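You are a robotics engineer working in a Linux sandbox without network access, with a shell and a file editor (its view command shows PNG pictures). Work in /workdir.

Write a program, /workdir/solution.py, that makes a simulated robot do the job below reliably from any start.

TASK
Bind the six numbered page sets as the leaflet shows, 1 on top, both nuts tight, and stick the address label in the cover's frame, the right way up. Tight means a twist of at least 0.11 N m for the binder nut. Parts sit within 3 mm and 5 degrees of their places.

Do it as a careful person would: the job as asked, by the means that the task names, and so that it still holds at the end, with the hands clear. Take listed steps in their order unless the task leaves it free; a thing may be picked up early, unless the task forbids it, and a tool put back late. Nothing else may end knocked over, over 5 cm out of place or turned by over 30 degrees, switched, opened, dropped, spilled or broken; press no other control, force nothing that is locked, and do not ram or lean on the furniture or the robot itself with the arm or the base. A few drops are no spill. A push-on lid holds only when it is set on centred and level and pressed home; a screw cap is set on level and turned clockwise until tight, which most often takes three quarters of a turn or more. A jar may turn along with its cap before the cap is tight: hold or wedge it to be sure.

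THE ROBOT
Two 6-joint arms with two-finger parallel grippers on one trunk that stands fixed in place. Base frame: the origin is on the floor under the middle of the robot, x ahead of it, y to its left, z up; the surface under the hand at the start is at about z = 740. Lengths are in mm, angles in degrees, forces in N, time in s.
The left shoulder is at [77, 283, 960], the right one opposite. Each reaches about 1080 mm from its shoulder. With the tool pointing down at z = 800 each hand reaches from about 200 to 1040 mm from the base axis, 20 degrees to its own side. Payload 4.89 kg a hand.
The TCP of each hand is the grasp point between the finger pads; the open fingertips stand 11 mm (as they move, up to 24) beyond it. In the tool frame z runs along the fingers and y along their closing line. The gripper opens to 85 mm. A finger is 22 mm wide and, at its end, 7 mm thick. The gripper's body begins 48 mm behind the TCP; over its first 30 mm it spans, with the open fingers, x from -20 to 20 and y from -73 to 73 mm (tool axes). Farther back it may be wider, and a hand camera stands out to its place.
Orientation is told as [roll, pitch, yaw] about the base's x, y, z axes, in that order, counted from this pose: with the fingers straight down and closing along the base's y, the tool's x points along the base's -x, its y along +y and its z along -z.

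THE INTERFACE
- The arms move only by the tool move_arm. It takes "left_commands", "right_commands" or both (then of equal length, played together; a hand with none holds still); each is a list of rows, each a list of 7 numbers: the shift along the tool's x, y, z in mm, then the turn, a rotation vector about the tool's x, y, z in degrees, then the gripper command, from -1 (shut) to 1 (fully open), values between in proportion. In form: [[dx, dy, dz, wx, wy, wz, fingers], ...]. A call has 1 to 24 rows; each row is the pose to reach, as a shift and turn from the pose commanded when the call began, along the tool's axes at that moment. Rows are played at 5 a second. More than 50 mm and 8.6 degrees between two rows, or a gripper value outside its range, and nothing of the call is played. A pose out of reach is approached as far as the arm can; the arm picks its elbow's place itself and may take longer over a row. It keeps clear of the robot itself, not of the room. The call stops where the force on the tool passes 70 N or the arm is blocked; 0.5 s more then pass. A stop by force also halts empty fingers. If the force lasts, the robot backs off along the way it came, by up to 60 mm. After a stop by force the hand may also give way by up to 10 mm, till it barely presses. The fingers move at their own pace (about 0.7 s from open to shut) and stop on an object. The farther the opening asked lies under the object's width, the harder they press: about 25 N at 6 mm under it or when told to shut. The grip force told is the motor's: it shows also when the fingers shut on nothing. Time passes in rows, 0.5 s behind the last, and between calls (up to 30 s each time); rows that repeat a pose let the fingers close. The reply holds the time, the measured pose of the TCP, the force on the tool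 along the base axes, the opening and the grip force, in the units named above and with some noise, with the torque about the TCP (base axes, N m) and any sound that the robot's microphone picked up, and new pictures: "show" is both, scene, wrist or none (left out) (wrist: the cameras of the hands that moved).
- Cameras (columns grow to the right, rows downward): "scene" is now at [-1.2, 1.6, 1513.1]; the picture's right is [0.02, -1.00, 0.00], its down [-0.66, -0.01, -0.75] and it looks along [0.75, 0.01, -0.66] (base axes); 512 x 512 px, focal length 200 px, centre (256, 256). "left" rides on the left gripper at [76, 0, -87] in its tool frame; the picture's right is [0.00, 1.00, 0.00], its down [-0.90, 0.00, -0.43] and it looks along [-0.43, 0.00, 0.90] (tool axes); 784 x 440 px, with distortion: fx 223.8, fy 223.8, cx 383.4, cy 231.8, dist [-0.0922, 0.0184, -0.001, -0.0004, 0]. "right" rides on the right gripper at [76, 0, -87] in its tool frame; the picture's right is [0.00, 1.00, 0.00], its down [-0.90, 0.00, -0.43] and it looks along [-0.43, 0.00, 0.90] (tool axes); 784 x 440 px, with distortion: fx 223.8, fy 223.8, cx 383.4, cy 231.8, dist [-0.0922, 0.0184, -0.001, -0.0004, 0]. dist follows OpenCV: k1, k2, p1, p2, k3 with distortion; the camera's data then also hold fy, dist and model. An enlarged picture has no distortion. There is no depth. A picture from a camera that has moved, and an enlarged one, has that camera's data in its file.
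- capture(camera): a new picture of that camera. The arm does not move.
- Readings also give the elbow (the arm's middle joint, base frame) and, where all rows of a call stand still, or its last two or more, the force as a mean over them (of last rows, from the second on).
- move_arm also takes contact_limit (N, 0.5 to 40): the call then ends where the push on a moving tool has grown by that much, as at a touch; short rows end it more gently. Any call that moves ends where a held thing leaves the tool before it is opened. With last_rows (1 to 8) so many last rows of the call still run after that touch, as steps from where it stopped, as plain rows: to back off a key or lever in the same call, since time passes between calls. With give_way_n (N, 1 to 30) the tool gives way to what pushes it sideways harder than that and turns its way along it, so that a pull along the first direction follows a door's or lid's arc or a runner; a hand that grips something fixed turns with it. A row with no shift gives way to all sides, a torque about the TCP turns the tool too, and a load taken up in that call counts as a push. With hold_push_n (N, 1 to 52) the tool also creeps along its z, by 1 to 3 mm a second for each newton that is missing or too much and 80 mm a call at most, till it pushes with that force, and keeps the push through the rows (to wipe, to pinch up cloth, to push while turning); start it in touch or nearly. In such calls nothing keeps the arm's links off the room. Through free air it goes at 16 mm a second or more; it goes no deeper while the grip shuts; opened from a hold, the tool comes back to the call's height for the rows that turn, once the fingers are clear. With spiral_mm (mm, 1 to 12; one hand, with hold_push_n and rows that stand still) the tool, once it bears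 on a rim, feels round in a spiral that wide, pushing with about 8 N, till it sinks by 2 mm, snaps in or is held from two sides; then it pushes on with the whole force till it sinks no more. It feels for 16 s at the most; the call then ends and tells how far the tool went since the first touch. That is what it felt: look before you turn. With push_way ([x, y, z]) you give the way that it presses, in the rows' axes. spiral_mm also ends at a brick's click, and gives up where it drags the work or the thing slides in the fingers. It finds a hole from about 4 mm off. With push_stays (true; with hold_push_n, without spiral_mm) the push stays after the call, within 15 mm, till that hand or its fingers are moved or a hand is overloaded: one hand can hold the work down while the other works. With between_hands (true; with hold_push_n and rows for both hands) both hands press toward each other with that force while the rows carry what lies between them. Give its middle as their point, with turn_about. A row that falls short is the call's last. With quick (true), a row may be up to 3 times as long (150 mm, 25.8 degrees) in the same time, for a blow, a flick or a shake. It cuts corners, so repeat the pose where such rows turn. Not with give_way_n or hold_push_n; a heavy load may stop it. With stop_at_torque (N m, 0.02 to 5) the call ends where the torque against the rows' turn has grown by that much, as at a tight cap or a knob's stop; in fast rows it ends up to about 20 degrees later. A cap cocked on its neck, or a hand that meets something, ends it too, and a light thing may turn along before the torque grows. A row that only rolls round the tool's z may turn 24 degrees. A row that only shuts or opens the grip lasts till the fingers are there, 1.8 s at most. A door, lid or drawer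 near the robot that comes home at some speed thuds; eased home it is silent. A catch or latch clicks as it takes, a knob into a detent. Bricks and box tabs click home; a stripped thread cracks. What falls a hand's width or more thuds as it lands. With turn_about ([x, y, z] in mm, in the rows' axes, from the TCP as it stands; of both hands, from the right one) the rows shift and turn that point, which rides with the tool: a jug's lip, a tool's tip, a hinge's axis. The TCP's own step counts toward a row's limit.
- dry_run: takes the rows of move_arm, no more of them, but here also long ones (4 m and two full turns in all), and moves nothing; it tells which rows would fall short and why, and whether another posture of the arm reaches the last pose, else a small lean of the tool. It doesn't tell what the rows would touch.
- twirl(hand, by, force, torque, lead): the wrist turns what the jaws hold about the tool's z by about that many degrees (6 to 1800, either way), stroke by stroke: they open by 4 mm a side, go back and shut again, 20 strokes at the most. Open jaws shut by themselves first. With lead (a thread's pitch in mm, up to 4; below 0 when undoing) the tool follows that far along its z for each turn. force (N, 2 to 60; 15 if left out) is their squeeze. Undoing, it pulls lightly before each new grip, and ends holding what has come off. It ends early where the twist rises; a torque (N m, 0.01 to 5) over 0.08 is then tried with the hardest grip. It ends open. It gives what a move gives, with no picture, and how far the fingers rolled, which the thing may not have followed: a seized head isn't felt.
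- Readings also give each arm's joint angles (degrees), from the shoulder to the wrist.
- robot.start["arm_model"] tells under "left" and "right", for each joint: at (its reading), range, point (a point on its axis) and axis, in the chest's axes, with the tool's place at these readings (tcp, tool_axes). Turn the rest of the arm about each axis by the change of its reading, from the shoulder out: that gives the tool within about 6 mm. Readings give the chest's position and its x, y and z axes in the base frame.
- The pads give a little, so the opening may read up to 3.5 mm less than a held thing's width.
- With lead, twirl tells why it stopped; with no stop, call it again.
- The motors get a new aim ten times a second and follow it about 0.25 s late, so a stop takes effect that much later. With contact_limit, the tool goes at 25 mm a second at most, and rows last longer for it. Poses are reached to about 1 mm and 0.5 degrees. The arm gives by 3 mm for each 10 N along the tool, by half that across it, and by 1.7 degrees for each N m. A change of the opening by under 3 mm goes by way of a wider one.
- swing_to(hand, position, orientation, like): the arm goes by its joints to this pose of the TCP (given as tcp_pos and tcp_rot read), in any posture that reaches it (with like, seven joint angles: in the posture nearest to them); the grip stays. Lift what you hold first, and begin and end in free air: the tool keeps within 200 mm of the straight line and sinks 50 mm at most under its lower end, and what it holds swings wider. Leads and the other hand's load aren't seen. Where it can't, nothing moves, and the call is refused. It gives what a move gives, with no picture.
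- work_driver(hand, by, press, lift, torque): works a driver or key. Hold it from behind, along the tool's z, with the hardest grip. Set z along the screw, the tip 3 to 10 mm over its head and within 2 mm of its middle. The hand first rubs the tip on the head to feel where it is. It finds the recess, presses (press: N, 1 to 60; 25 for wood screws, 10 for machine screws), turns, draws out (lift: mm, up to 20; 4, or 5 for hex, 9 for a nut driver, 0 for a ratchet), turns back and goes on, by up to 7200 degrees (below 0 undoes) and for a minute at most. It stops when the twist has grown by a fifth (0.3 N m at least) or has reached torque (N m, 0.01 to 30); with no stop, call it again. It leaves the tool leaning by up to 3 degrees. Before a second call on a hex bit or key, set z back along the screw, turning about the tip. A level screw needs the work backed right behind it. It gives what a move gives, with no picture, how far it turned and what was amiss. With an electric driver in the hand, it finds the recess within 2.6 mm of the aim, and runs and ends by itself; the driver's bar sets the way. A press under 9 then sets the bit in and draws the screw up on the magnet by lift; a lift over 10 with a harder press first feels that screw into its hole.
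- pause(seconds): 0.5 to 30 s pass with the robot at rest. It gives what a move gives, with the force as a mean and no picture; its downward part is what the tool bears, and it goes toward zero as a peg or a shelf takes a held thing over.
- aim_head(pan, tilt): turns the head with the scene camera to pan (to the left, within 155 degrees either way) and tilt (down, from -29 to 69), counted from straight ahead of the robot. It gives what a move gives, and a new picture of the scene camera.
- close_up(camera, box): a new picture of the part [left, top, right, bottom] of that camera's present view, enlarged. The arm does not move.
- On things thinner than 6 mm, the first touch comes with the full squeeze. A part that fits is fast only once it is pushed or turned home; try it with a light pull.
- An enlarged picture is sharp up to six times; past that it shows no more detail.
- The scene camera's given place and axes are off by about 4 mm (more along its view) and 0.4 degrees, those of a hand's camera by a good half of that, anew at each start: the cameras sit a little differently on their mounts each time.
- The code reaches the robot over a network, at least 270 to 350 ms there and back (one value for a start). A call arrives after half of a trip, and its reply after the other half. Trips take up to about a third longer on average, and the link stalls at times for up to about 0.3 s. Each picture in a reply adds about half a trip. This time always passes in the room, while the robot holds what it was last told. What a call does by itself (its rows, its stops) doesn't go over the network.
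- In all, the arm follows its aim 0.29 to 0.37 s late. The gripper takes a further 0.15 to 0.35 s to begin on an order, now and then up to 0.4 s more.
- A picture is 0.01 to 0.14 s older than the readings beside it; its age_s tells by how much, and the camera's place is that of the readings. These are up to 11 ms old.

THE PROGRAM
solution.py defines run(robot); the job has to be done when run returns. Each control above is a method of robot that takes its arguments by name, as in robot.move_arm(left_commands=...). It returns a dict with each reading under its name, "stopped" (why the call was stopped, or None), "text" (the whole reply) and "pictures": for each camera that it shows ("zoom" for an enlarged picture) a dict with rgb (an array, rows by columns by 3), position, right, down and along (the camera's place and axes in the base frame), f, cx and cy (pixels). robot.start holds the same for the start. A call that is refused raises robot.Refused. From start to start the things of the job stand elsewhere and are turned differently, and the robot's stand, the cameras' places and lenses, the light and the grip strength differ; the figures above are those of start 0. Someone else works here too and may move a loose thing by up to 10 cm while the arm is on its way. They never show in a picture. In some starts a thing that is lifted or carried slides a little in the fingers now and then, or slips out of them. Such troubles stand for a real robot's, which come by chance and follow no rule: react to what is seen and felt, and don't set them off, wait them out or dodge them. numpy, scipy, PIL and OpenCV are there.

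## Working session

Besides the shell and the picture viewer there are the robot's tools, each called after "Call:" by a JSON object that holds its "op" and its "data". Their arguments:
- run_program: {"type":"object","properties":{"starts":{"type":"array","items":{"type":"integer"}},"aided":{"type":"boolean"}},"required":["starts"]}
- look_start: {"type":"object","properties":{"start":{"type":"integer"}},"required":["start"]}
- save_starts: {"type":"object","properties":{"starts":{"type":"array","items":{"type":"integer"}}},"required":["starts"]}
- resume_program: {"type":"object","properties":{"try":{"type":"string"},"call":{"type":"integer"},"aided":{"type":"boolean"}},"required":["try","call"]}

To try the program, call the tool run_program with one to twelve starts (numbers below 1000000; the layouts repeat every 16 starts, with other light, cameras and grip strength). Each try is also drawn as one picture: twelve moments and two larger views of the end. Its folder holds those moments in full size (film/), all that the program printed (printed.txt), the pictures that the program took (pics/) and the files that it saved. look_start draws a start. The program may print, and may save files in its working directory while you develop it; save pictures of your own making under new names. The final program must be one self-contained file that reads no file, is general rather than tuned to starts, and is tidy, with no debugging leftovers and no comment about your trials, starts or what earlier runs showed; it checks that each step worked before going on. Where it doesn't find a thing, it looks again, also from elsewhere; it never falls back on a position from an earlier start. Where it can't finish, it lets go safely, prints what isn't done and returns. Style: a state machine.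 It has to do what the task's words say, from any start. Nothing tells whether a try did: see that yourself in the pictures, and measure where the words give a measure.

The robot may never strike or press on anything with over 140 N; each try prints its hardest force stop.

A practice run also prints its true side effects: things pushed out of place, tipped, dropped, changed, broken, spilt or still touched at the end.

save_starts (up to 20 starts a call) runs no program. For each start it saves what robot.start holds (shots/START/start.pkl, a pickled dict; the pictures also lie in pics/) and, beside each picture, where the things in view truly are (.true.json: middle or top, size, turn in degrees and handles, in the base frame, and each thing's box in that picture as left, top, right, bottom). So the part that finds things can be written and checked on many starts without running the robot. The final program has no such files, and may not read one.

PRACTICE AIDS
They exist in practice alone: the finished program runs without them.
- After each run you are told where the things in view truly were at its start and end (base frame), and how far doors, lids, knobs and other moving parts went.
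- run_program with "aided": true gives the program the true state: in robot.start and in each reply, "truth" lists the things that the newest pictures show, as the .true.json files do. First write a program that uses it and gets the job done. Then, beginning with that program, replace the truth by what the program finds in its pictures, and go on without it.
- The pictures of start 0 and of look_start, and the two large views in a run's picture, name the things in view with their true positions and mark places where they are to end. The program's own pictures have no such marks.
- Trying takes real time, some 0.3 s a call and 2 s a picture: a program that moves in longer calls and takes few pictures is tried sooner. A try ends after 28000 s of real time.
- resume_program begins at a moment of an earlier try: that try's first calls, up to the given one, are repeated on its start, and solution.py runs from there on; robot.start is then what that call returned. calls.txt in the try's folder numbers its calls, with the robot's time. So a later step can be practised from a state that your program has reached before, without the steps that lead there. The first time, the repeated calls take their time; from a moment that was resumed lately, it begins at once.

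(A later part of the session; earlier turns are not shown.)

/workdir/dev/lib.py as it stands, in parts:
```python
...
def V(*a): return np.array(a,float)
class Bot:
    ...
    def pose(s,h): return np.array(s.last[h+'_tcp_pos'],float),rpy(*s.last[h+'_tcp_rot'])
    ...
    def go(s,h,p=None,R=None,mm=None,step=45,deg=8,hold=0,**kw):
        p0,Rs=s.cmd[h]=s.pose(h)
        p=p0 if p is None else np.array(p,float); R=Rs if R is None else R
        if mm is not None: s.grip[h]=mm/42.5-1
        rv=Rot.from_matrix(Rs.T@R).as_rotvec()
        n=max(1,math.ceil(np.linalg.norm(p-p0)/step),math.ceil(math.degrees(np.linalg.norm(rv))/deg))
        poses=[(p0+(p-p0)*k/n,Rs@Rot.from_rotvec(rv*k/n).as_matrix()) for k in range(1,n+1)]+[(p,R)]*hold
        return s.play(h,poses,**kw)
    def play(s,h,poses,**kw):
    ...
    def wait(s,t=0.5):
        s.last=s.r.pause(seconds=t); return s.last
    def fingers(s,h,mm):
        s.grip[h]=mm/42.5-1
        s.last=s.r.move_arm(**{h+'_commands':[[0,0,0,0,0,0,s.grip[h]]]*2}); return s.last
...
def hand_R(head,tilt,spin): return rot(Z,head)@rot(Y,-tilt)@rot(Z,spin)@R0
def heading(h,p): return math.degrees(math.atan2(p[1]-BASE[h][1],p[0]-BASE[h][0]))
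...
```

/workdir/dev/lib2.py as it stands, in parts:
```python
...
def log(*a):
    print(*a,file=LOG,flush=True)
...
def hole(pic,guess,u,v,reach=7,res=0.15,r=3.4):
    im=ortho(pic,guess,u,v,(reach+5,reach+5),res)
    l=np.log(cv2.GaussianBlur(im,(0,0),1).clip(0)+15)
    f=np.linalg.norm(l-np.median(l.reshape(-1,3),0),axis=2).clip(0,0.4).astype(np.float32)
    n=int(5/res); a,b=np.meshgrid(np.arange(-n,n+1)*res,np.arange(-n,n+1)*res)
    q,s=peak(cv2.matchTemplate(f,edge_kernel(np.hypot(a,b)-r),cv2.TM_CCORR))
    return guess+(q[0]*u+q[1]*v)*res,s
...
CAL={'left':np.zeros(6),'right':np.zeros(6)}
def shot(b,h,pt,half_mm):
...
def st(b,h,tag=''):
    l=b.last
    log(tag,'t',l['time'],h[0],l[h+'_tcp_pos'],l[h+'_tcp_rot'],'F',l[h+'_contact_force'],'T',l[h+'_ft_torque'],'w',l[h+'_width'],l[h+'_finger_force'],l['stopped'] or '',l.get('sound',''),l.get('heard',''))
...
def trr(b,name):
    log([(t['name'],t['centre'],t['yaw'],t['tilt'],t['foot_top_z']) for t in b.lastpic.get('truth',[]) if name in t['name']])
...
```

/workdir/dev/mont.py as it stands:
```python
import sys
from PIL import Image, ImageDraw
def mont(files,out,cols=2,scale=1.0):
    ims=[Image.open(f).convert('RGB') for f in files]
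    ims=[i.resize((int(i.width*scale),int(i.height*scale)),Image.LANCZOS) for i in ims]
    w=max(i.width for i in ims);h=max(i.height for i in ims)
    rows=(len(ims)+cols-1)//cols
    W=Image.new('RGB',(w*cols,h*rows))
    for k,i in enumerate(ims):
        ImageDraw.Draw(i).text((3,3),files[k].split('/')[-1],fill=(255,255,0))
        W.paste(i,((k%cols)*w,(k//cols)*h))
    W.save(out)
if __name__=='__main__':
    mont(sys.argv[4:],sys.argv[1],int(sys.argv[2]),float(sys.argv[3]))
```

View /workdir/pics/m.png

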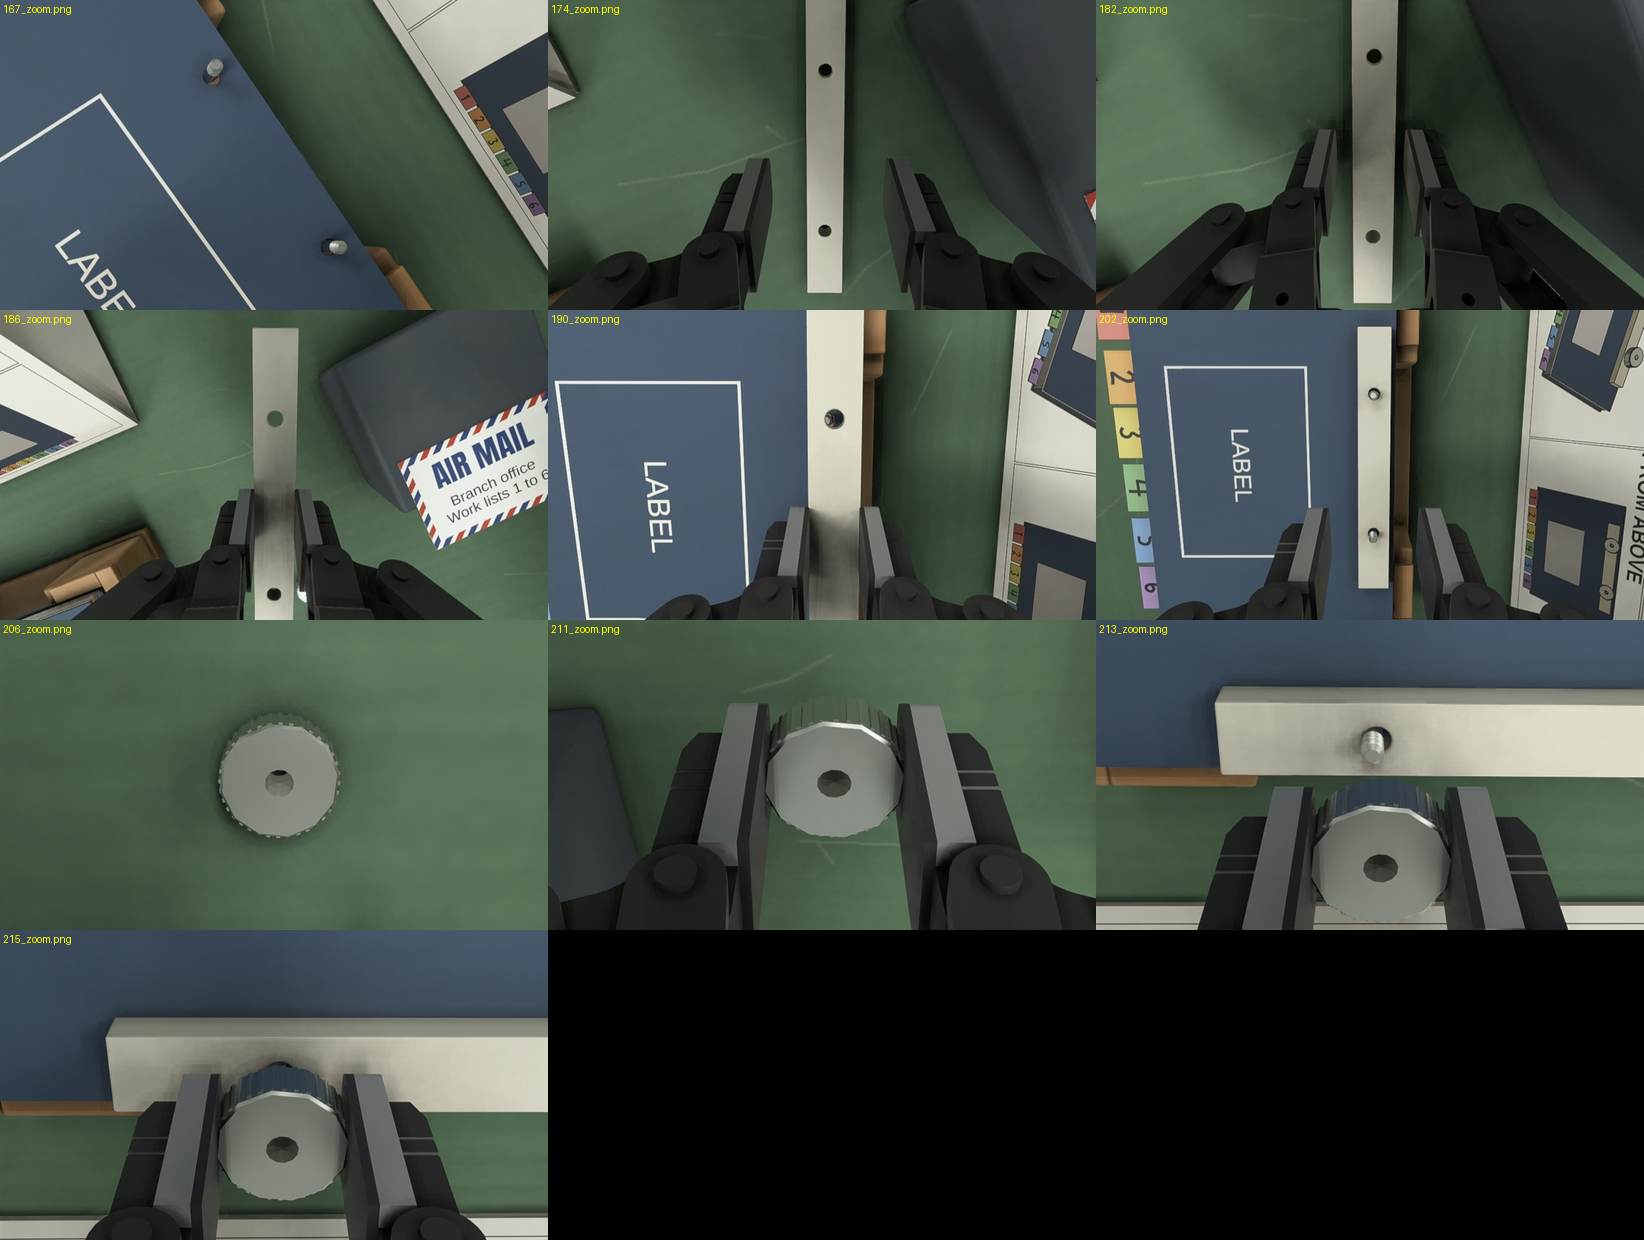

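```bash
cd /workdir/dev && cat > e7.py <<'EOF'
def run(robot):
    b=Bot(robot); h='right'
    CAL['right']=V(-0.62,-1.92,2.16,-0.03,-0.29,0.01)
    p,R=b.pose(h); st(b,h)
    log(b.last['text'])
    b.go(h,p-V(0,0,10),R,step=1,contact_limit=4); st(b,h,'touch')
    b.wait(0.5); log(b.last['right_mean force'])
    shot(b,h,V(872,-39,836),30); trr(b,'nut')
    def turn(by,**kw):
        n=math.ceil(abs(by)/15)
        b.last=robot.move_arm(right_commands=[[0,0,0,0,0,by*(k+1)/n,-1] for k in range(n)],**kw); st(b,h,'turn %d'%by)
        log([(t['centre'],t['yaw'],t['tilt'],t['foot_top_z']) for t in b.last.get('truth',[]) if 'nut' in t['name']],b.last['right_joint angles'])
    turn(60,hold_push_n=4,stop_at_torque=0.2)
    turn(60,hold_push_n=4,stop_at_torque=0.2)
    shot(b,h,V(872,-39,836),30); trr(b,'nut')
    turn(-120) if False else None
    for k in range(5):
        b.last=robot.twirl(hand=h,by=360,lead=1.0,torque=0.15); st(b,h,'twirl'); log(b.last['text'].split('\n')[:2],b.last['text'].split('\n')[-3:],b.last['right_joint angles'])
        shot(b,h,V(872,-39,836),30); trr(b,'nut')
EOF
cat lib.py lib2.py e7.py > ../solution.py
```

```text
(no output)
```

Call:
{"op": "resume_program", "data": {"try": "008_start3", "call": 179, "aided": true}}

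```text
start 3: the program ran to its end; ended at 457 s after 17 calls; force stops 0; side effects: none; picture: runs/009_start3/film.png
truly, at the start (base frame, mm): red page set middle [755.0, 290.0, 839.0], turned -90.0 degrees; orange page set middle [857.0, 290.0, 851.0], turned -90.0 degrees; yellow page set middle [687.0, 290.0, 831.0], turned -90.0 degrees; green page set middle [823.0, 290.0, 847.0], turned -90.0 degrees; blue page set middle [721.0, 290.0, 835.0], turned -90.0 degrees; purple page set middle [789.0, 290.0, 843.0], turned -90.0 degrees; front cover middle [891.0, 290.0, 846.0], turned -90.0 degrees; address label middle [869.0, -389.0, 815.0], turned -84.0 degrees; clamp bar middle [921.0, -261.0, 744.0], turned -22.0 degrees; binder nut middle [721.0, -178.0, 746.0], turned 172.0 degrees; binder nut middle [788.0, -243.0, 746.0], turned 129.0 degrees; post binder middle [810.0, 0.0, 818.0], turned -90.0 degrees
truly, at the end (base frame, mm): red page set middle [801.0, 1.0, 816.0], turned -91.0 degrees; orange page set middle [801.0, 0.0, 814.0], turned -91.0 degrees; yellow page set middle [801.0, 1.0, 811.0], turned -91.0 degrees; green page set middle [801.0, 1.0, 809.0], turned -91.0 degrees; blue page set middle [801.0, 0.0, 807.0], turned -91.0 degrees; purple page set middle [801.0, 0.0, 804.0], turned -91.0 degrees; front cover middle [810.0, 0.0, 818.0], turned -91.0 degrees; address label middle [869.0, -389.0, 815.0], turned -84.0 degrees; clamp bar middle [872.0, 0.0, 824.0], turned 89.0 degrees; binder nut middle [871.0, -41.0, 835.0], turned -8.0 degrees; post binder middle [810.0, 0.0, 818.0], turned -91.0 degrees; leaflet middle [1085.0, 50.0, 873.0], turned -90.0 degrees; label feeder middle [918.0, -384.0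, 777.0], turned -84.0 degrees
STOP stopped in row 7 (right hand): the force on the tool changed by as much as was asked; the commanded pose now lies on the row's line, as far along as the tool got
```

```bash
cd /workdir; d=$(ls -d runs/* | tail -1); grep -v "^left\|^chest" $d/log.txt | cut -c1-520 ; python3 dev/mont.py pics/m.png 4 0.55 $(ls $d/pics/*zoom.png | tail -7); tail -3 $d/calls.txt
```

```text
 t 304.7 r [875.1, -39.6, 864.7] [0.0, -0.1, 0.0] F [1.2, -0.9, 0.6] T [-0.02, 0.03, 0.04] w 23.3 22.0   
time: 304.7
right_tcp_pos: [875.1, -39.6, 864.7]
right_tcp_rot: [0.0, -0.1, 0.0]
right_contact_force: [1.2, -0.9, 0.6]
right_ft_torque: [-0.02, 0.03, 0.04]
right_width: 23.3
right_finger_force: 22.0
right_joint angles: [16.4, 69.1, 0.0, 21.6, 90.9, 90.0, 16.4]
right_elbow: [436.9, -299.2, 1112.7]
right joints allow a turn about the tool's z of: [150.0, -190.0]
head pan, tilt: [3.6, 38.3]
touch t 306.8 r [875.1, -39.4, 859.8] [0.0, -0.1, 0.0] F [0.1, 0.1, -0.2] T [0.0, 0.03, 0.0] w 23.3 21.5 stopped in row 7 (right hand): the force on the tool changed by as much as was asked; the commanded pose now lies on the row's line, as far along as the tool got  
[-0.22, -0.09, 0.06]
[('binder nut', [721.0, -178.0, 746.0], 172.0, 0, [740.0, 753.0]), ('binder nut', [874.0, -39.0, 842.0], 128.0, 1, [835.0, 849.0])]
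turn 60 t 310.9 r [874.3, -40.9, 857.1] [-0.1, 0.0, -60.1] F [-3.4, -1.6, 1.5] T [-0.06, 0.12, 0.0] w 23.3 21.8   
[([721.0, -178.0, 746.0], 172.0, 0, [740.0, 753.0]), ([873.0, -39.0, 839.0], 65.0, 0, [833.0, 846.0])] [16.4, 69.2, 0.0, 22.5, 91.6, 90.1, 76.6]
turn 60 t 312.6 r [873.8, -39.5, 856.7] [-0.1, -0.1, -120.0] F [-6.2, 1.3, 2.9] T [0.03, 0.12, 0.03] w 22.3 22.0   
[([721.0, -178.0, 746.0], 172.0, 0, [740.0, 753.0]), ([874.0, -39.0, 839.0], -6.0, 0, [833.0, 846.0])] [16.5, 69.2, 0.0, 22.6, 91.6, 90.0, 136.4]
[('binder nut', [721.0, -178.0, 746.0], 172.0, 0, [740.0, 753.0]), ('binder nut', [874.0, -39.0, 839.0], -6.0, 0, [833.0, 846.0])]
twirl t 340.9 r [872.6, -40.0, 855.8] [0.2, -0.3, -120.2] F [-0.3, 0.2, -0.5] T [0.01, -0.01, 0.04] w 34.5 0.0   
['time: 340.9', 'left_tcp_pos: [558.1, 378.7, 1099.1]'] ['head pan, tilt: [3.6, 38.3]', 'fingers rolled: 360.0', 'strokes: 3'] [16.6, 68.8, 0.0, 23.5, 92.1, 90.4, 136.8]
[('binder nut', [721.0, -178.0, 746.0], 172.0, 0, [740.0, 753.0]), ('binder nut', [873.0, -40.0, 838.0], -7.0, 0, [832.0, 845.0])]
twirl t 369.5 r [871.5, -40.3, 855.1] [-0.2, -0.3, -120.1] F [-0.4, 0.0, 0.0] T [0.04, -0.02, 0.0] w 34.5 0.1   
['time: 369.5', 'left_tcp_pos: [558.1, 378.8, 1099.1]'] ['head pan, tilt: [3.6, 38.3]', 'fingers rolled: 360.0', 'strokes: 3'] [16.5, 68.7, 0.0, 23.7, 92.1, 90.0, 136.6]
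[('binder nut', [721.0, -178.0, 746.0], 172.0, 0, [740.0, 753.0]), ('binder nut', [872.0, -40.0, 838.0], -7.0, 0, [831.0, 844.0])]
twirl t 398.6 r [871.4, -40.7, 854.1] [-0.6, -0.1, -120.3] F [-0.1, -0.3, 0.1] T [0.01, -0.01, -0.02] w 34.5 0.0   
['time: 398.6', 'left_tcp_pos: [558.1, 378.7, 1099.2]'] ['head pan, tilt: [3.6, 38.3]', 'fingers rolled: 360.0', 'strokes: 3'] [16.4, 68.6, 0.0, 24.0, 92.1, 89.7, 136.6]
[('binder nut', [721.0, -178.0, 746.0], 172.0, 0, [740.0, 753.0]), ('binder nut', [871.0, -40.0, 837.0], -8.0, 0, [830.0, 843.0])]
twirl t 427.4 r [872.3, -40.8, 853.5] [-0.5, 0.1, -120.2] F [0.5, 0.4, 0.0] T [0.0, -0.02, 0.0] w 34.5 0.0   
['time: 427.4', 'left_tcp_pos: [558.1, 378.7, 1099.2]'] ['head pan, tilt: [3.6, 38.3]', 'fingers rolled: 360.0', 'strokes: 3'] [16.3, 68.6, 0.0, 24.1, 92.5, 89.6, 136.5]
[('binder nut', [721.0, -178.0, 746.0], 172.0, 0, [740.0, 753.0]), ('binder nut', [872.0, -41.0, 836.0], -8.0, 0, [829.0, 842.0])]
twirl t 455.9 r [871.1, -41.1, 853.1] [-0.4, 0.3, -120.5] F [0.2, 0.3, -0.2] T [-0.01, -0.02, -0.02] w 34.5 0.1   
['time: 455.9', 'left_tcp_pos: [558.1, 378.7, 1099.2]'] ['head pan, tilt: [3.6, 38.3]', 'fingers rolled: 360.0', 'strokes: 3'] [16.3, 67.9, 0.0, 25.7, 93.6, 89.5, 136.8]
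[('binder nut', [721.0, -178.0, 746.0], 172.0, 0, [740.0, 753.0]), ('binder nut', [871.0, -41.0, 835.0], -8.0, 0, [829.0, 842.0])]
194 427.8 s close_up
195 455.9 s twirl
196 456.2 s close_up
```

View /workdir/pics/m.png

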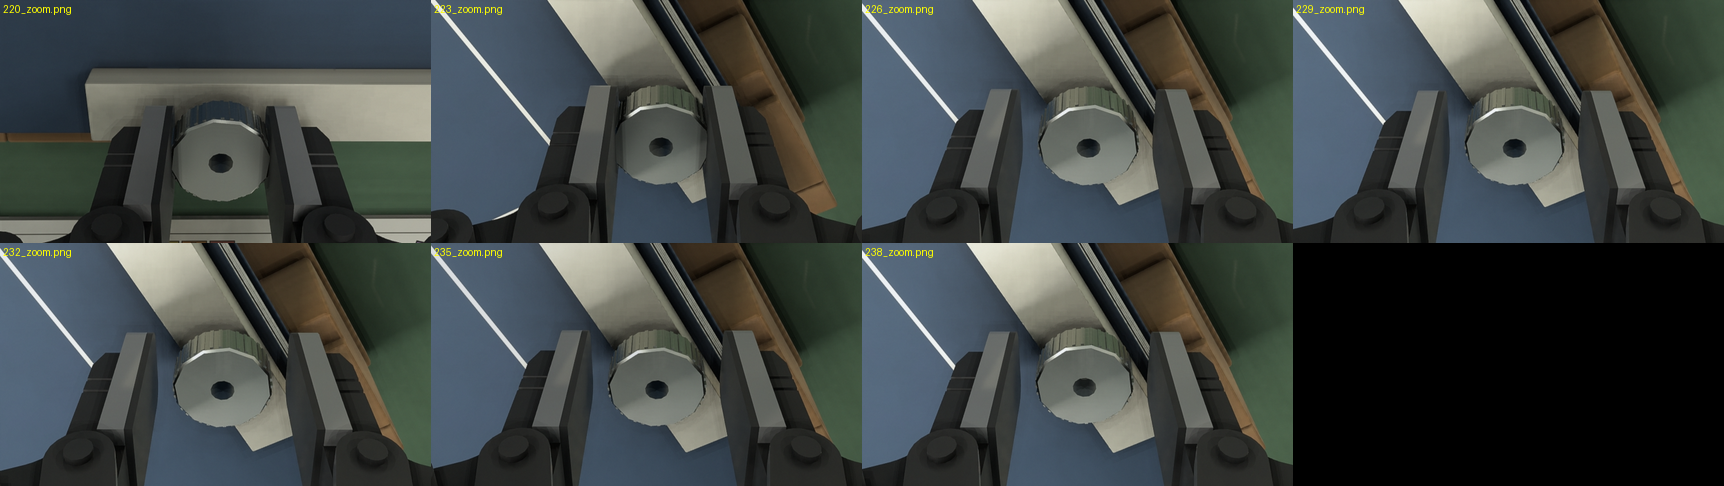

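```bash
cd /workdir/dev && cat > e8.py <<'EOF'
def run(robot):
    b=Bot(robot); h='right'
    CAL['right']=V(-0.62,-1.92,2.16,-0.03,-0.29,0.01)
    p,R=b.pose(h); st(b,h)
    def nut(): log('   ',[(t['centre'],t['yaw'],t['tilt'],t['foot_top_z']) for t in b.last.get('truth',[]) if ('nut' in t['name'] and t['centre'][2]>800) or 'post' in t['name']])
    b.go(h,p-V(0,0,8.5),R,step=2); st(b,h,'push'); nut()
    b.fingers(h,36); st(b,h,'open'); nut()
    b.go(h,p+V(0,0,30),R); nut()
    pic=shot(b,h,V(872,-39,846),30)
    N,s=hole(pic,V(872.6,-39,846),X,Y,r=3.0); log('nut',N,s)
    P=V(872.6,-39,0)
    tilt=25; hd=heading(h,P); A=60
    def pose(a,zb):
        R=hand_R(hd+a,tilt,0); return V(P[0],P[1],zb+6.5)-23.5*R[:,2],R
    zb=833
    p,R=pose(A,zb); b.go(h,p+V(0,0,30),R); b.go(h,p,R,step=10); st(b,h,'ready')
    def twist():
        l=b.last; F=V(*l[h+'_contact_force']); T=V(*l[h+'_ft_torque']); return T[2]+np.cross((b.pose(h)[0]-P)/1000,F)[2]
    for k in range(22):
        b.grip[h]=-1
        b.play(h,[b.pose(h)]+[pose(a,zb) for a in np.linspace(A,-A,16)[1:]],stop_at_torque=0.12); st(b,h,'stroke %d %.3f'%(k,twist())); nut()
        if b.last['stopped']:
            a=math.degrees(math.atan2(*b.pose(h)[1][1::-1,2]))-hd
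            b.wait(0.5); log('twist',twist())
            if zb<829.3: break
        zb-=0.8*2*A/360
        b.grip[h]=36/42.5-1
        a=math.degrees(math.atan2(*b.pose(h)[1][1::-1,2]))-hd
        b.play(h,[b.pose(h)]+[pose(a,zb) for a in np.linspace(a,A,6)[1:]]+[pose(A,zb)],quick=True); st(b,h,'   back'); 
    b.grip[h]=36/42.5-1
    b.play(h,[b.pose(h)]+[pose(a,zb) for a in np.linspace(a,A,6)[1:]]+[pose(A,zb)],quick=True)
    b.fingers(h,0)
    for a in np.arange(A,-A,-6):
        b.play(h,[pose(a,zb)]); st(b,h,'creep %d %.3f'%(a,twist())); nut()
    log(b.last['text'])
EOF
cat lib.py lib2.py e8.py > ../solution.py
```

```text
(no output)
```

Call:
{"op": "resume_program", "data": {"try": "008_start3", "call": 179, "aided": true}}

```text
start 3: the program ran to its end; ended at 489 s after 69 calls; force stops 0; side effects: pb nut1 is still touched; picture: runs/010_start3/film.png
truly, at the start (base frame, mm): red page set middle [755.0, 290.0, 839.0], turned -90.0 degrees; orange page set middle [857.0, 290.0, 851.0], turned -90.0 degrees; yellow page set middle [687.0, 290.0, 831.0], turned -90.0 degrees; green page set middle [823.0, 290.0, 847.0], turned -90.0 degrees; blue page set middle [721.0, 290.0, 835.0], turned -90.0 degrees; purple page set middle [789.0, 290.0, 843.0], turned -90.0 degrees; front cover middle [891.0, 290.0, 846.0], turned -90.0 degrees; address label middle [869.0, -389.0, 815.0], turned -84.0 degrees; clamp bar middle [921.0, -261.0, 744.0], turned -22.0 degrees; binder nut middle [721.0, -178.0, 746.0], turned 172.0 degrees; binder nut middle [788.0, -243.0, 746.0], turned 129.0 degrees; post binder middle [810.0, 0.0, 818.0], turned -90.0 degrees
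truly, at the end (base frame, mm): orange page set middle [802.0, 0.0, 814.0], turned -89.0 degrees; yellow page set middle [802.0, 1.0, 811.0], turned -89.0 degrees; blue page set middle [802.0, 0.0, 807.0], turned -89.0 degrees; purple page set middle [802.0, 0.0, 804.0], turned -89.0 degrees; front cover middle [811.0, 0.0, 818.0], turned -89.0 degrees; address label middle [869.0, -389.0, 815.0], turned -84.0 degrees; clamp bar middle [872.0, 2.0, 824.0], turned 91.0 degrees; binder nut middle [721.0, -178.0, 746.0], turned 172.0 degrees; binder nut middle [873.0, -39.0, 835.0], turned 76.0 degrees; post binder middle [811.0, 1.0, 818.0], turned -90.0 degrees; leaflet middle [1085.0, 50.0, 873.0], turned -90.0 degrees; label feeder middle [918.0, -384.0, 777.0], turned -84.0 degrees
STOP stopped in row 4 (right hand): the torque grew by the amount asked; the commanded pose is now the measured one
```

```bash
cd /workdir; d=$(ls -d runs/* | tail -1); grep -v "^left\|^chest\|^right_" $d/log.txt | cut -c1-190 | sed 's/\.0\b//g' | awk 'NR<14 || NR>38'; tail -1 $d/calls.txt
```

```text
 t 304.7 r [875.1, -39.6, 864.7] [0, -0.1, 0] F [1.2, -0.9, 0.6] T [-0.02, 0.03, 0.04] w 23.3 22   
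push t 306.6 r [874.9, -39.5, 857] [0.1, 0, 0.1] F [-2.3, 1.3, 5] T [0.02, 0.08, 0.02] w 23.3 21.5   
    [([873, -39, 839], 126, 0, [833, 846]), ([811, 0, 818], -90, 0, [800, 836])]
open t 308.8 r [874.9, -39.5, 857.1] [0.1, -0.1, 0.1] F [-0.3, -0.1, -0.4] T [0.03, 0.02, -0.05] w 36.5 0   
    [([873, -39, 839], 126, 0, [833, 846]), ([811, 0, 818], -90, 0, [800, 836])]
    [([873, -39, 839], 126, 0, [833, 846]), ([811, 0, 818], -90, 0, [800, 836])]
nut [872.25 -38.71 846.  ] 0.29015678
ready t 315.8 r [871.6, -48.4, 861.7] [0.1, -24.8, 85] F [-0.3, 0.2, -0.5] T [0.01, -0.02, -0.03] w 36.5 0.1   
stroke 0 0.019 t 320.3 r [865.3, -34.6, 861.3] [0.2, -25.4, -35.1] F [0.5, -1.5, 3.9] T [-0.03, -0.02, 0.01] w 24.3 21.9   
    [([873, -40, 839], 6, 0, [833, 846]), ([811, 0, 818], -90, 0, [800, 836])]
   back t 323.4 r [871.6, -47.7, 858.5] [0.3, -25.3, 85.3] F [-0.2, 0.5, -0.1] T [0.03, 0.01, -0.01] w 36 0.2   
stroke 1 0.018 t 328 r [864.9, -34.1, 860.7] [0.2, -25, -34.9] F [0.6, -1.4, -3] T [0.03, -0.13, 0.01] w 21.7 21.2   
    [([872, -39, 841], -102, 1, [834, 848]), ([810, 1, 819], -90, 1, [799, 839])]
stroke 10 0.023 t 394.8 r [864.2, -34.7, 858.4] [0.3, -25.2, -35.2] F [-0.3, -2.6, 3.1] T [-0.1, 0.05, 0] w 23.8 21.9   
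    [([871, -39, 837], -43, 0, [830, 843]), ([810, 1, 818], -90, 0, [800, 836])]
   back t 397.5 r [872.3, -47.4, 856.8] [0.4, -25.1, 85.1] F [1.1, 0, -0.1] T [-0.01, -0.02, -0.01] w 37 0   
stroke 11 0.016 t 402.2 r [864.6, -34.2, 857.4] [0.2, -25.2, -34.9] F [-0.1, -0.7, 0.4] T [0.03, -0.12, 0.01] w 22.2 22.4   
    [([872, -39, 836], -146, 0, [830, 843]), ([810, 1, 818], -90, 0, [800, 836])]
   back t 405 r [871.5, -47.6, 859] [-0.2, -24.8, 85.1] F [-0.2, -0.3, 0.4] T [0, -0.01, 0] w 36.4 0   
stroke 12 0.012 t 409.5 r [864.3, -34.9, 858.4] [0, -25.1, -34.8] F [1.7, -2.3, 3.7] T [-0.03, 0.01, 0] w 23.2 21.9   
    [([872, -40, 836], 92, 0, [830, 843]), ([810, 1, 818], -90, 0, [800, 836])]
   back t 412.6 r [872.2, -47.9, 855.8] [0.2, -25.1, 85.2] F [-0.4, -0.4, 0] T [0.02, 0.02, -0.01] w 36.5 0.1   
stroke 13 0.009 t 417.2 r [864.5, -34.8, 856.9] [0.2, -25, -35.3] F [1.9, -2.1, -1.3] T [0.03, -0.05, 0] w 22.2 21.3   
    [([871, -39, 836], -12, 0, [830, 843]), ([809, 1, 818], -90, 0, [800, 837])]
   back t 420.4 r [871.6, -46.9, 857.2] [0.5, -24.9, 85.3] F [-0.8, -0.9, 0.9] T [0, 0, 0.03] w 36.2 0   
stroke 14 0.027 t 424.9 r [864.6, -34.5, 857.4] [0, -25.3, -35.3] F [0.5, -1.2, -0.3] T [0.03, 0.02, 0.02] w 23.5 21.9   
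    [([871, -39, 836], -135, 0, [829, 842]), ([809, 1, 818], -90, 0, [800, 836])]
   back t 427.6 r [872.3, -47.8, 857.1] [0.1, -25.2, 85.1] F [-0.5, 0.5, 0.1] T [0.02, -0.03, -0.02] w 37 0   
stroke 15 0.033 t 432.4 r [864.4, -34, 857.1] [0, -25.1, -35.1] F [-1.7, -3, 0.2] T [0, 0.04, 0] w 23.7 22   
    [([871, -39, 835], 107, 0, [829, 842]), ([809, 1, 818], -90, 0, [800, 836])]
   back t 435.1 r [871.2, -48.5, 855.9] [0.3, -25, 85.1] F [-0.2, -0.1, 1.2] T [0.01, 0.02, 0.01] w 36.1 0   
stroke 16 0.004 t 439.8 r [864.3, -33.9, 855.8] [0.1, -25.4, -34.9] F [1.1, -1.1, 0.1] T [0.08, -0.01, 0] w 22.1 21.5   
    [([872, -39, 835], -12, 0, [829, 842]), ([810, 1, 818], -90, 0, [800, 836])]
   back t 442.6 r [871.7, -48.7, 857.2] [0.4, -25, 85] F [0.1, -0.6, 0.2] T [-0.03, -0.01, -0.03] w 36.5 0.1   
stroke 17 0.006 t 447.3 r [865.6, -33.7, 856.8] [0.1, -25.4, -34.9] F [0.1, -2.4, 2.9] T [-0.04, -0.03, -0.01] w 23.5 21.8   
    [([873, -39, 835], -134, 0, [828, 841]), ([811, 1, 818], -90, 0, [800, 836])]
   back t 450 r [870.8, -48.6, 854.6] [0.4, -25, 85.2] F [1, 0.7, -0.1] T [0.02, -0.02, 0.01] w 35.8 0   
stroke 18 0.084 t 454.8 r [866.1, -34.2, 856] [0.4, -25.5, -35.5] F [1.5, -6.3, -1.1] T [0, -0.05, 0.05] w 21.9 21.4   
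    [([873, -39, 835], 122, 0, [829, 842]), ([811, 1, 818], -90, 1, [800, 837])]
   back t 457.9 r [870.2, -47.1, 856.2] [0.6, -25, 85.2] F [-0.6, 0.2, -0.2] T [-0.05, 0, -0.02] w 36.5 0   
stroke 19 -0.058 t 460.2 r [868.7, -48.3, 856.4] [0, -25.4, 67.3] F [-1.1, -0.7, 0.2] T [0, 0.03, -0.05] w 23.9 22 stopped in row 4 (right hand): the torque grew by the amount asked; t
    [([872, -41, 835], 107, 0, [828, 841]), ([810, 0, 818], -91, 0, [800, 836])]
twist -0.04285000000000001
creep 60 0.069 t 467.1 r [871.9, -48.6, 855.8] [-0.1, -25.1, 85.3] F [-3.3, -0.4, -0.7] T [-0.01, 0.01, 0.1] w 22.5 21.8   
    [([873, -40, 835], 107, 0, [828, 841]), ([811, 0, 818], -90, 0, [800, 836])]
creep 54 0.132 t 468.3 r [871.4, -48.6, 855.8] [0.4, -25, 79.3] F [-1.9, -0.1, 0.1] T [0, -0.12, 0.15] w 22 22.3   
    [([873, -40, 835], 102, 0, [828, 841]), ([811, 0, 818], -90, 0, [800, 836])]
creep 48 0.196 t 469.4 r [869.6, -48.6, 855.8] [-0.2, -24.8, 73.1] F [-1.6, -0.4, 1.8] T [-0.04, -0.01, 0.21] w 22.2 21.5   
    [([872, -41, 835], 97, 0, [828, 841]), ([810, 0, 818], -91, 0, [800, 836])]
creep 42 0.223 t 470.5 r [868.6, -48.7, 856] [-0.1, -25.2, 67.5] F [-1.3, 1.2, 0.7] T [-0.07, -0.08, 0.24] w 22.2 21.6   
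    [([872, -41, 835], 91, 0, [828, 841]), ([810, 0, 818], -91, 0, [800, 836])]
creep 36 0.183 t 471.8 r [868.1, -48, 855.9] [0.1, -25, 61] F [-0.5, -1.7, 1.7] T [0.01, 0.04, 0.18] w 22.2 21.9   
    [([872, -41, 835], 85, 0, [828, 841]), ([810, 0, 818], -91, 0, [800, 836])]
creep 30 0.261 t 472.9 r [867, -47.3, 855.7] [-0.2, -25.1, 55.3] F [1.2, -2, 2.9] T [-0.05, -0.13, 0.24] w 22.2 21.5   
    [([872, -41, 835], 80, 0, [828, 841]), ([810, 0, 818], -91, 0, [800, 836])]
creep 24 0.240 t 474.2 r [865.6, -46.6, 855.6] [0, -24.8, 49] F [0.5, -2.3, 2.3] T [-0.02, -0.04, 0.22] w 23 21   
    [([871, -41, 835], 78, 0, [828, 841]), ([809, 1, 818], -91, 0, [800, 836])]
creep 18 0.123 t 475.4 r [864.9, -45.6, 855.4] [0, -25.1, 43.3] F [-0.9, -1.2, 2.4] T [-0.08, -0.07, 0.12] w 23.7 21.7   
    [([870, -41, 835], 78, 0, [828, 841]), ([809, 1, 818], -91, 0, [800, 836])]
creep 12 0.127 t 476.5 r [865.1, -44.9, 855.2] [0.3, -24.7, 36.5] F [-0.2, 0.2, 0.5] T [0.03, 0.02, 0.13] w 24 22.4   
    [([870, -41, 835], 77, 0, [828, 841]), ([809, 1, 818], -91, 0, [800, 836])]
creep 6 0.091 t 477.6 r [864.4, -44.4, 855] [0, -25.3, 31.1] F [-0.9, -0.7, 0] T [0.03, -0.01, 0.09] w 24 22.4   
    [([870, -41, 835], 77, 0, [828, 841]), ([809, 1, 818], -91, 0, [800, 836])]
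creep 0 0.027 t 478.8 r [863.6, -44, 855.5] [-0.4, -25, 25.2] F [0.4, -1.7, 0.3] T [0.01, 0.01, 0.01] w 23.7 21.5   
    [([870, -41, 835], 77, 0, [828, 841]), ([809, 0, 818], -91, 0, [800, 837])]
creep -6 0.023 t 479.9 r [863.5, -42.9, 856.9] [0, -25.2, 18.9] F [2.7, -4.7, 1.1] T [-0.09, -0.09, -0.03] w 23.3 22   
    [([870, -41, 836], 77, 1, [829, 843]), ([809, 1, 819], -91, 1, [799, 838])]
creep -12 -0.119 t 481.1 r [864, -41.8, 856.6] [-0.1, -24.7, 13.3] F [4.8, -4.4, 0.5] T [-0.02, -0.1, -0.17] w 22.6 22.1   
    [([870, -40, 836], 77, 1, [829, 842]), ([809, 1, 818], -91, 1, [799, 838])]
creep -18 0.257 t 482.3 r [862.9, -41.7, 855.5] [-0.3, -25.1, 7.5] F [4.8, -8.7, 0.2] T [-0.23, -0.11, 0.16] w 22.4 21.5   
    [([869, -41, 835], 77, 0, [828, 841]), ([808, 1, 818], -91, 0, [800, 836])]
creep -24 0.285 t 483.4 r [863.3, -40.5, 855.8] [-0.3, -25, 1.3] F [4.7, -11.6, 0.9] T [-0.31, -0.07, 0.17] w 23.3 21.9   
    [([870, -40, 835], 75, 0, [828, 841]), ([808, 1, 818], -91, 0, [800, 837])]
creep -30 0.167 t 484.5 r [863.6, -38.2, 855.9] [0, -25.3, -5.3] F [7.2, -11.4, 2] T [-0.25, -0.18, 0.07] w 23.5 22   
    [([871, -39, 835], 76, 0, [829, 842]), ([810, 1, 818], -90, 0, [800, 837])]
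creep -36 0.080 t 485.7 r [862.7, -37, 856] [0.1, -25, -11.1] F [7.1, -12.5, 0.7] T [-0.24, -0.11, -0.03] w 24 21.9   
    [([871, -39, 835], 76, 0, [829, 842]), ([810, 1, 818], -90, 0, [800, 837])]
creep -42 0.073 t 486.8 r [861.9, -35.8, 856] [-0.1, -24.6, -16.8] F [1.7, -11.1, 0.8] T [-0.18, -0.03, -0.04] w 24 22.1   
    [([871, -39, 835], 76, 0, [828, 842]), ([810, 1, 818], -90, 0, [800, 837])]
creep -48 0.037 t 487.9 r [862.1, -34.5, 855.5] [0, -24.7, -22.9] F [-0.5, -11.9, -0.1] T [-0.19, 0, -0.09] w 23.4 21.8   
    [([872, -39, 835], 76, 0, [828, 841]), ([810, 1, 818], -90, 0, [800, 837])]
creep -54 -0.059 t 489.1 r [864.1, -34, 855.2] [0.1, -25, -28.9] F [-1.3, -11.1, -0.2] T [-0.15, -0.01, -0.16] w 23.1 21.9   
    [([873, -39, 835], 76, 0, [828, 841]), ([811, 1, 818], -90, 0, [800, 836])]
time: 489.1
right joints allow a turn about the tool's z of: [120, -220]
head pan, tilt: [3.6, 38.3]
248 489.1 s move_arm
```

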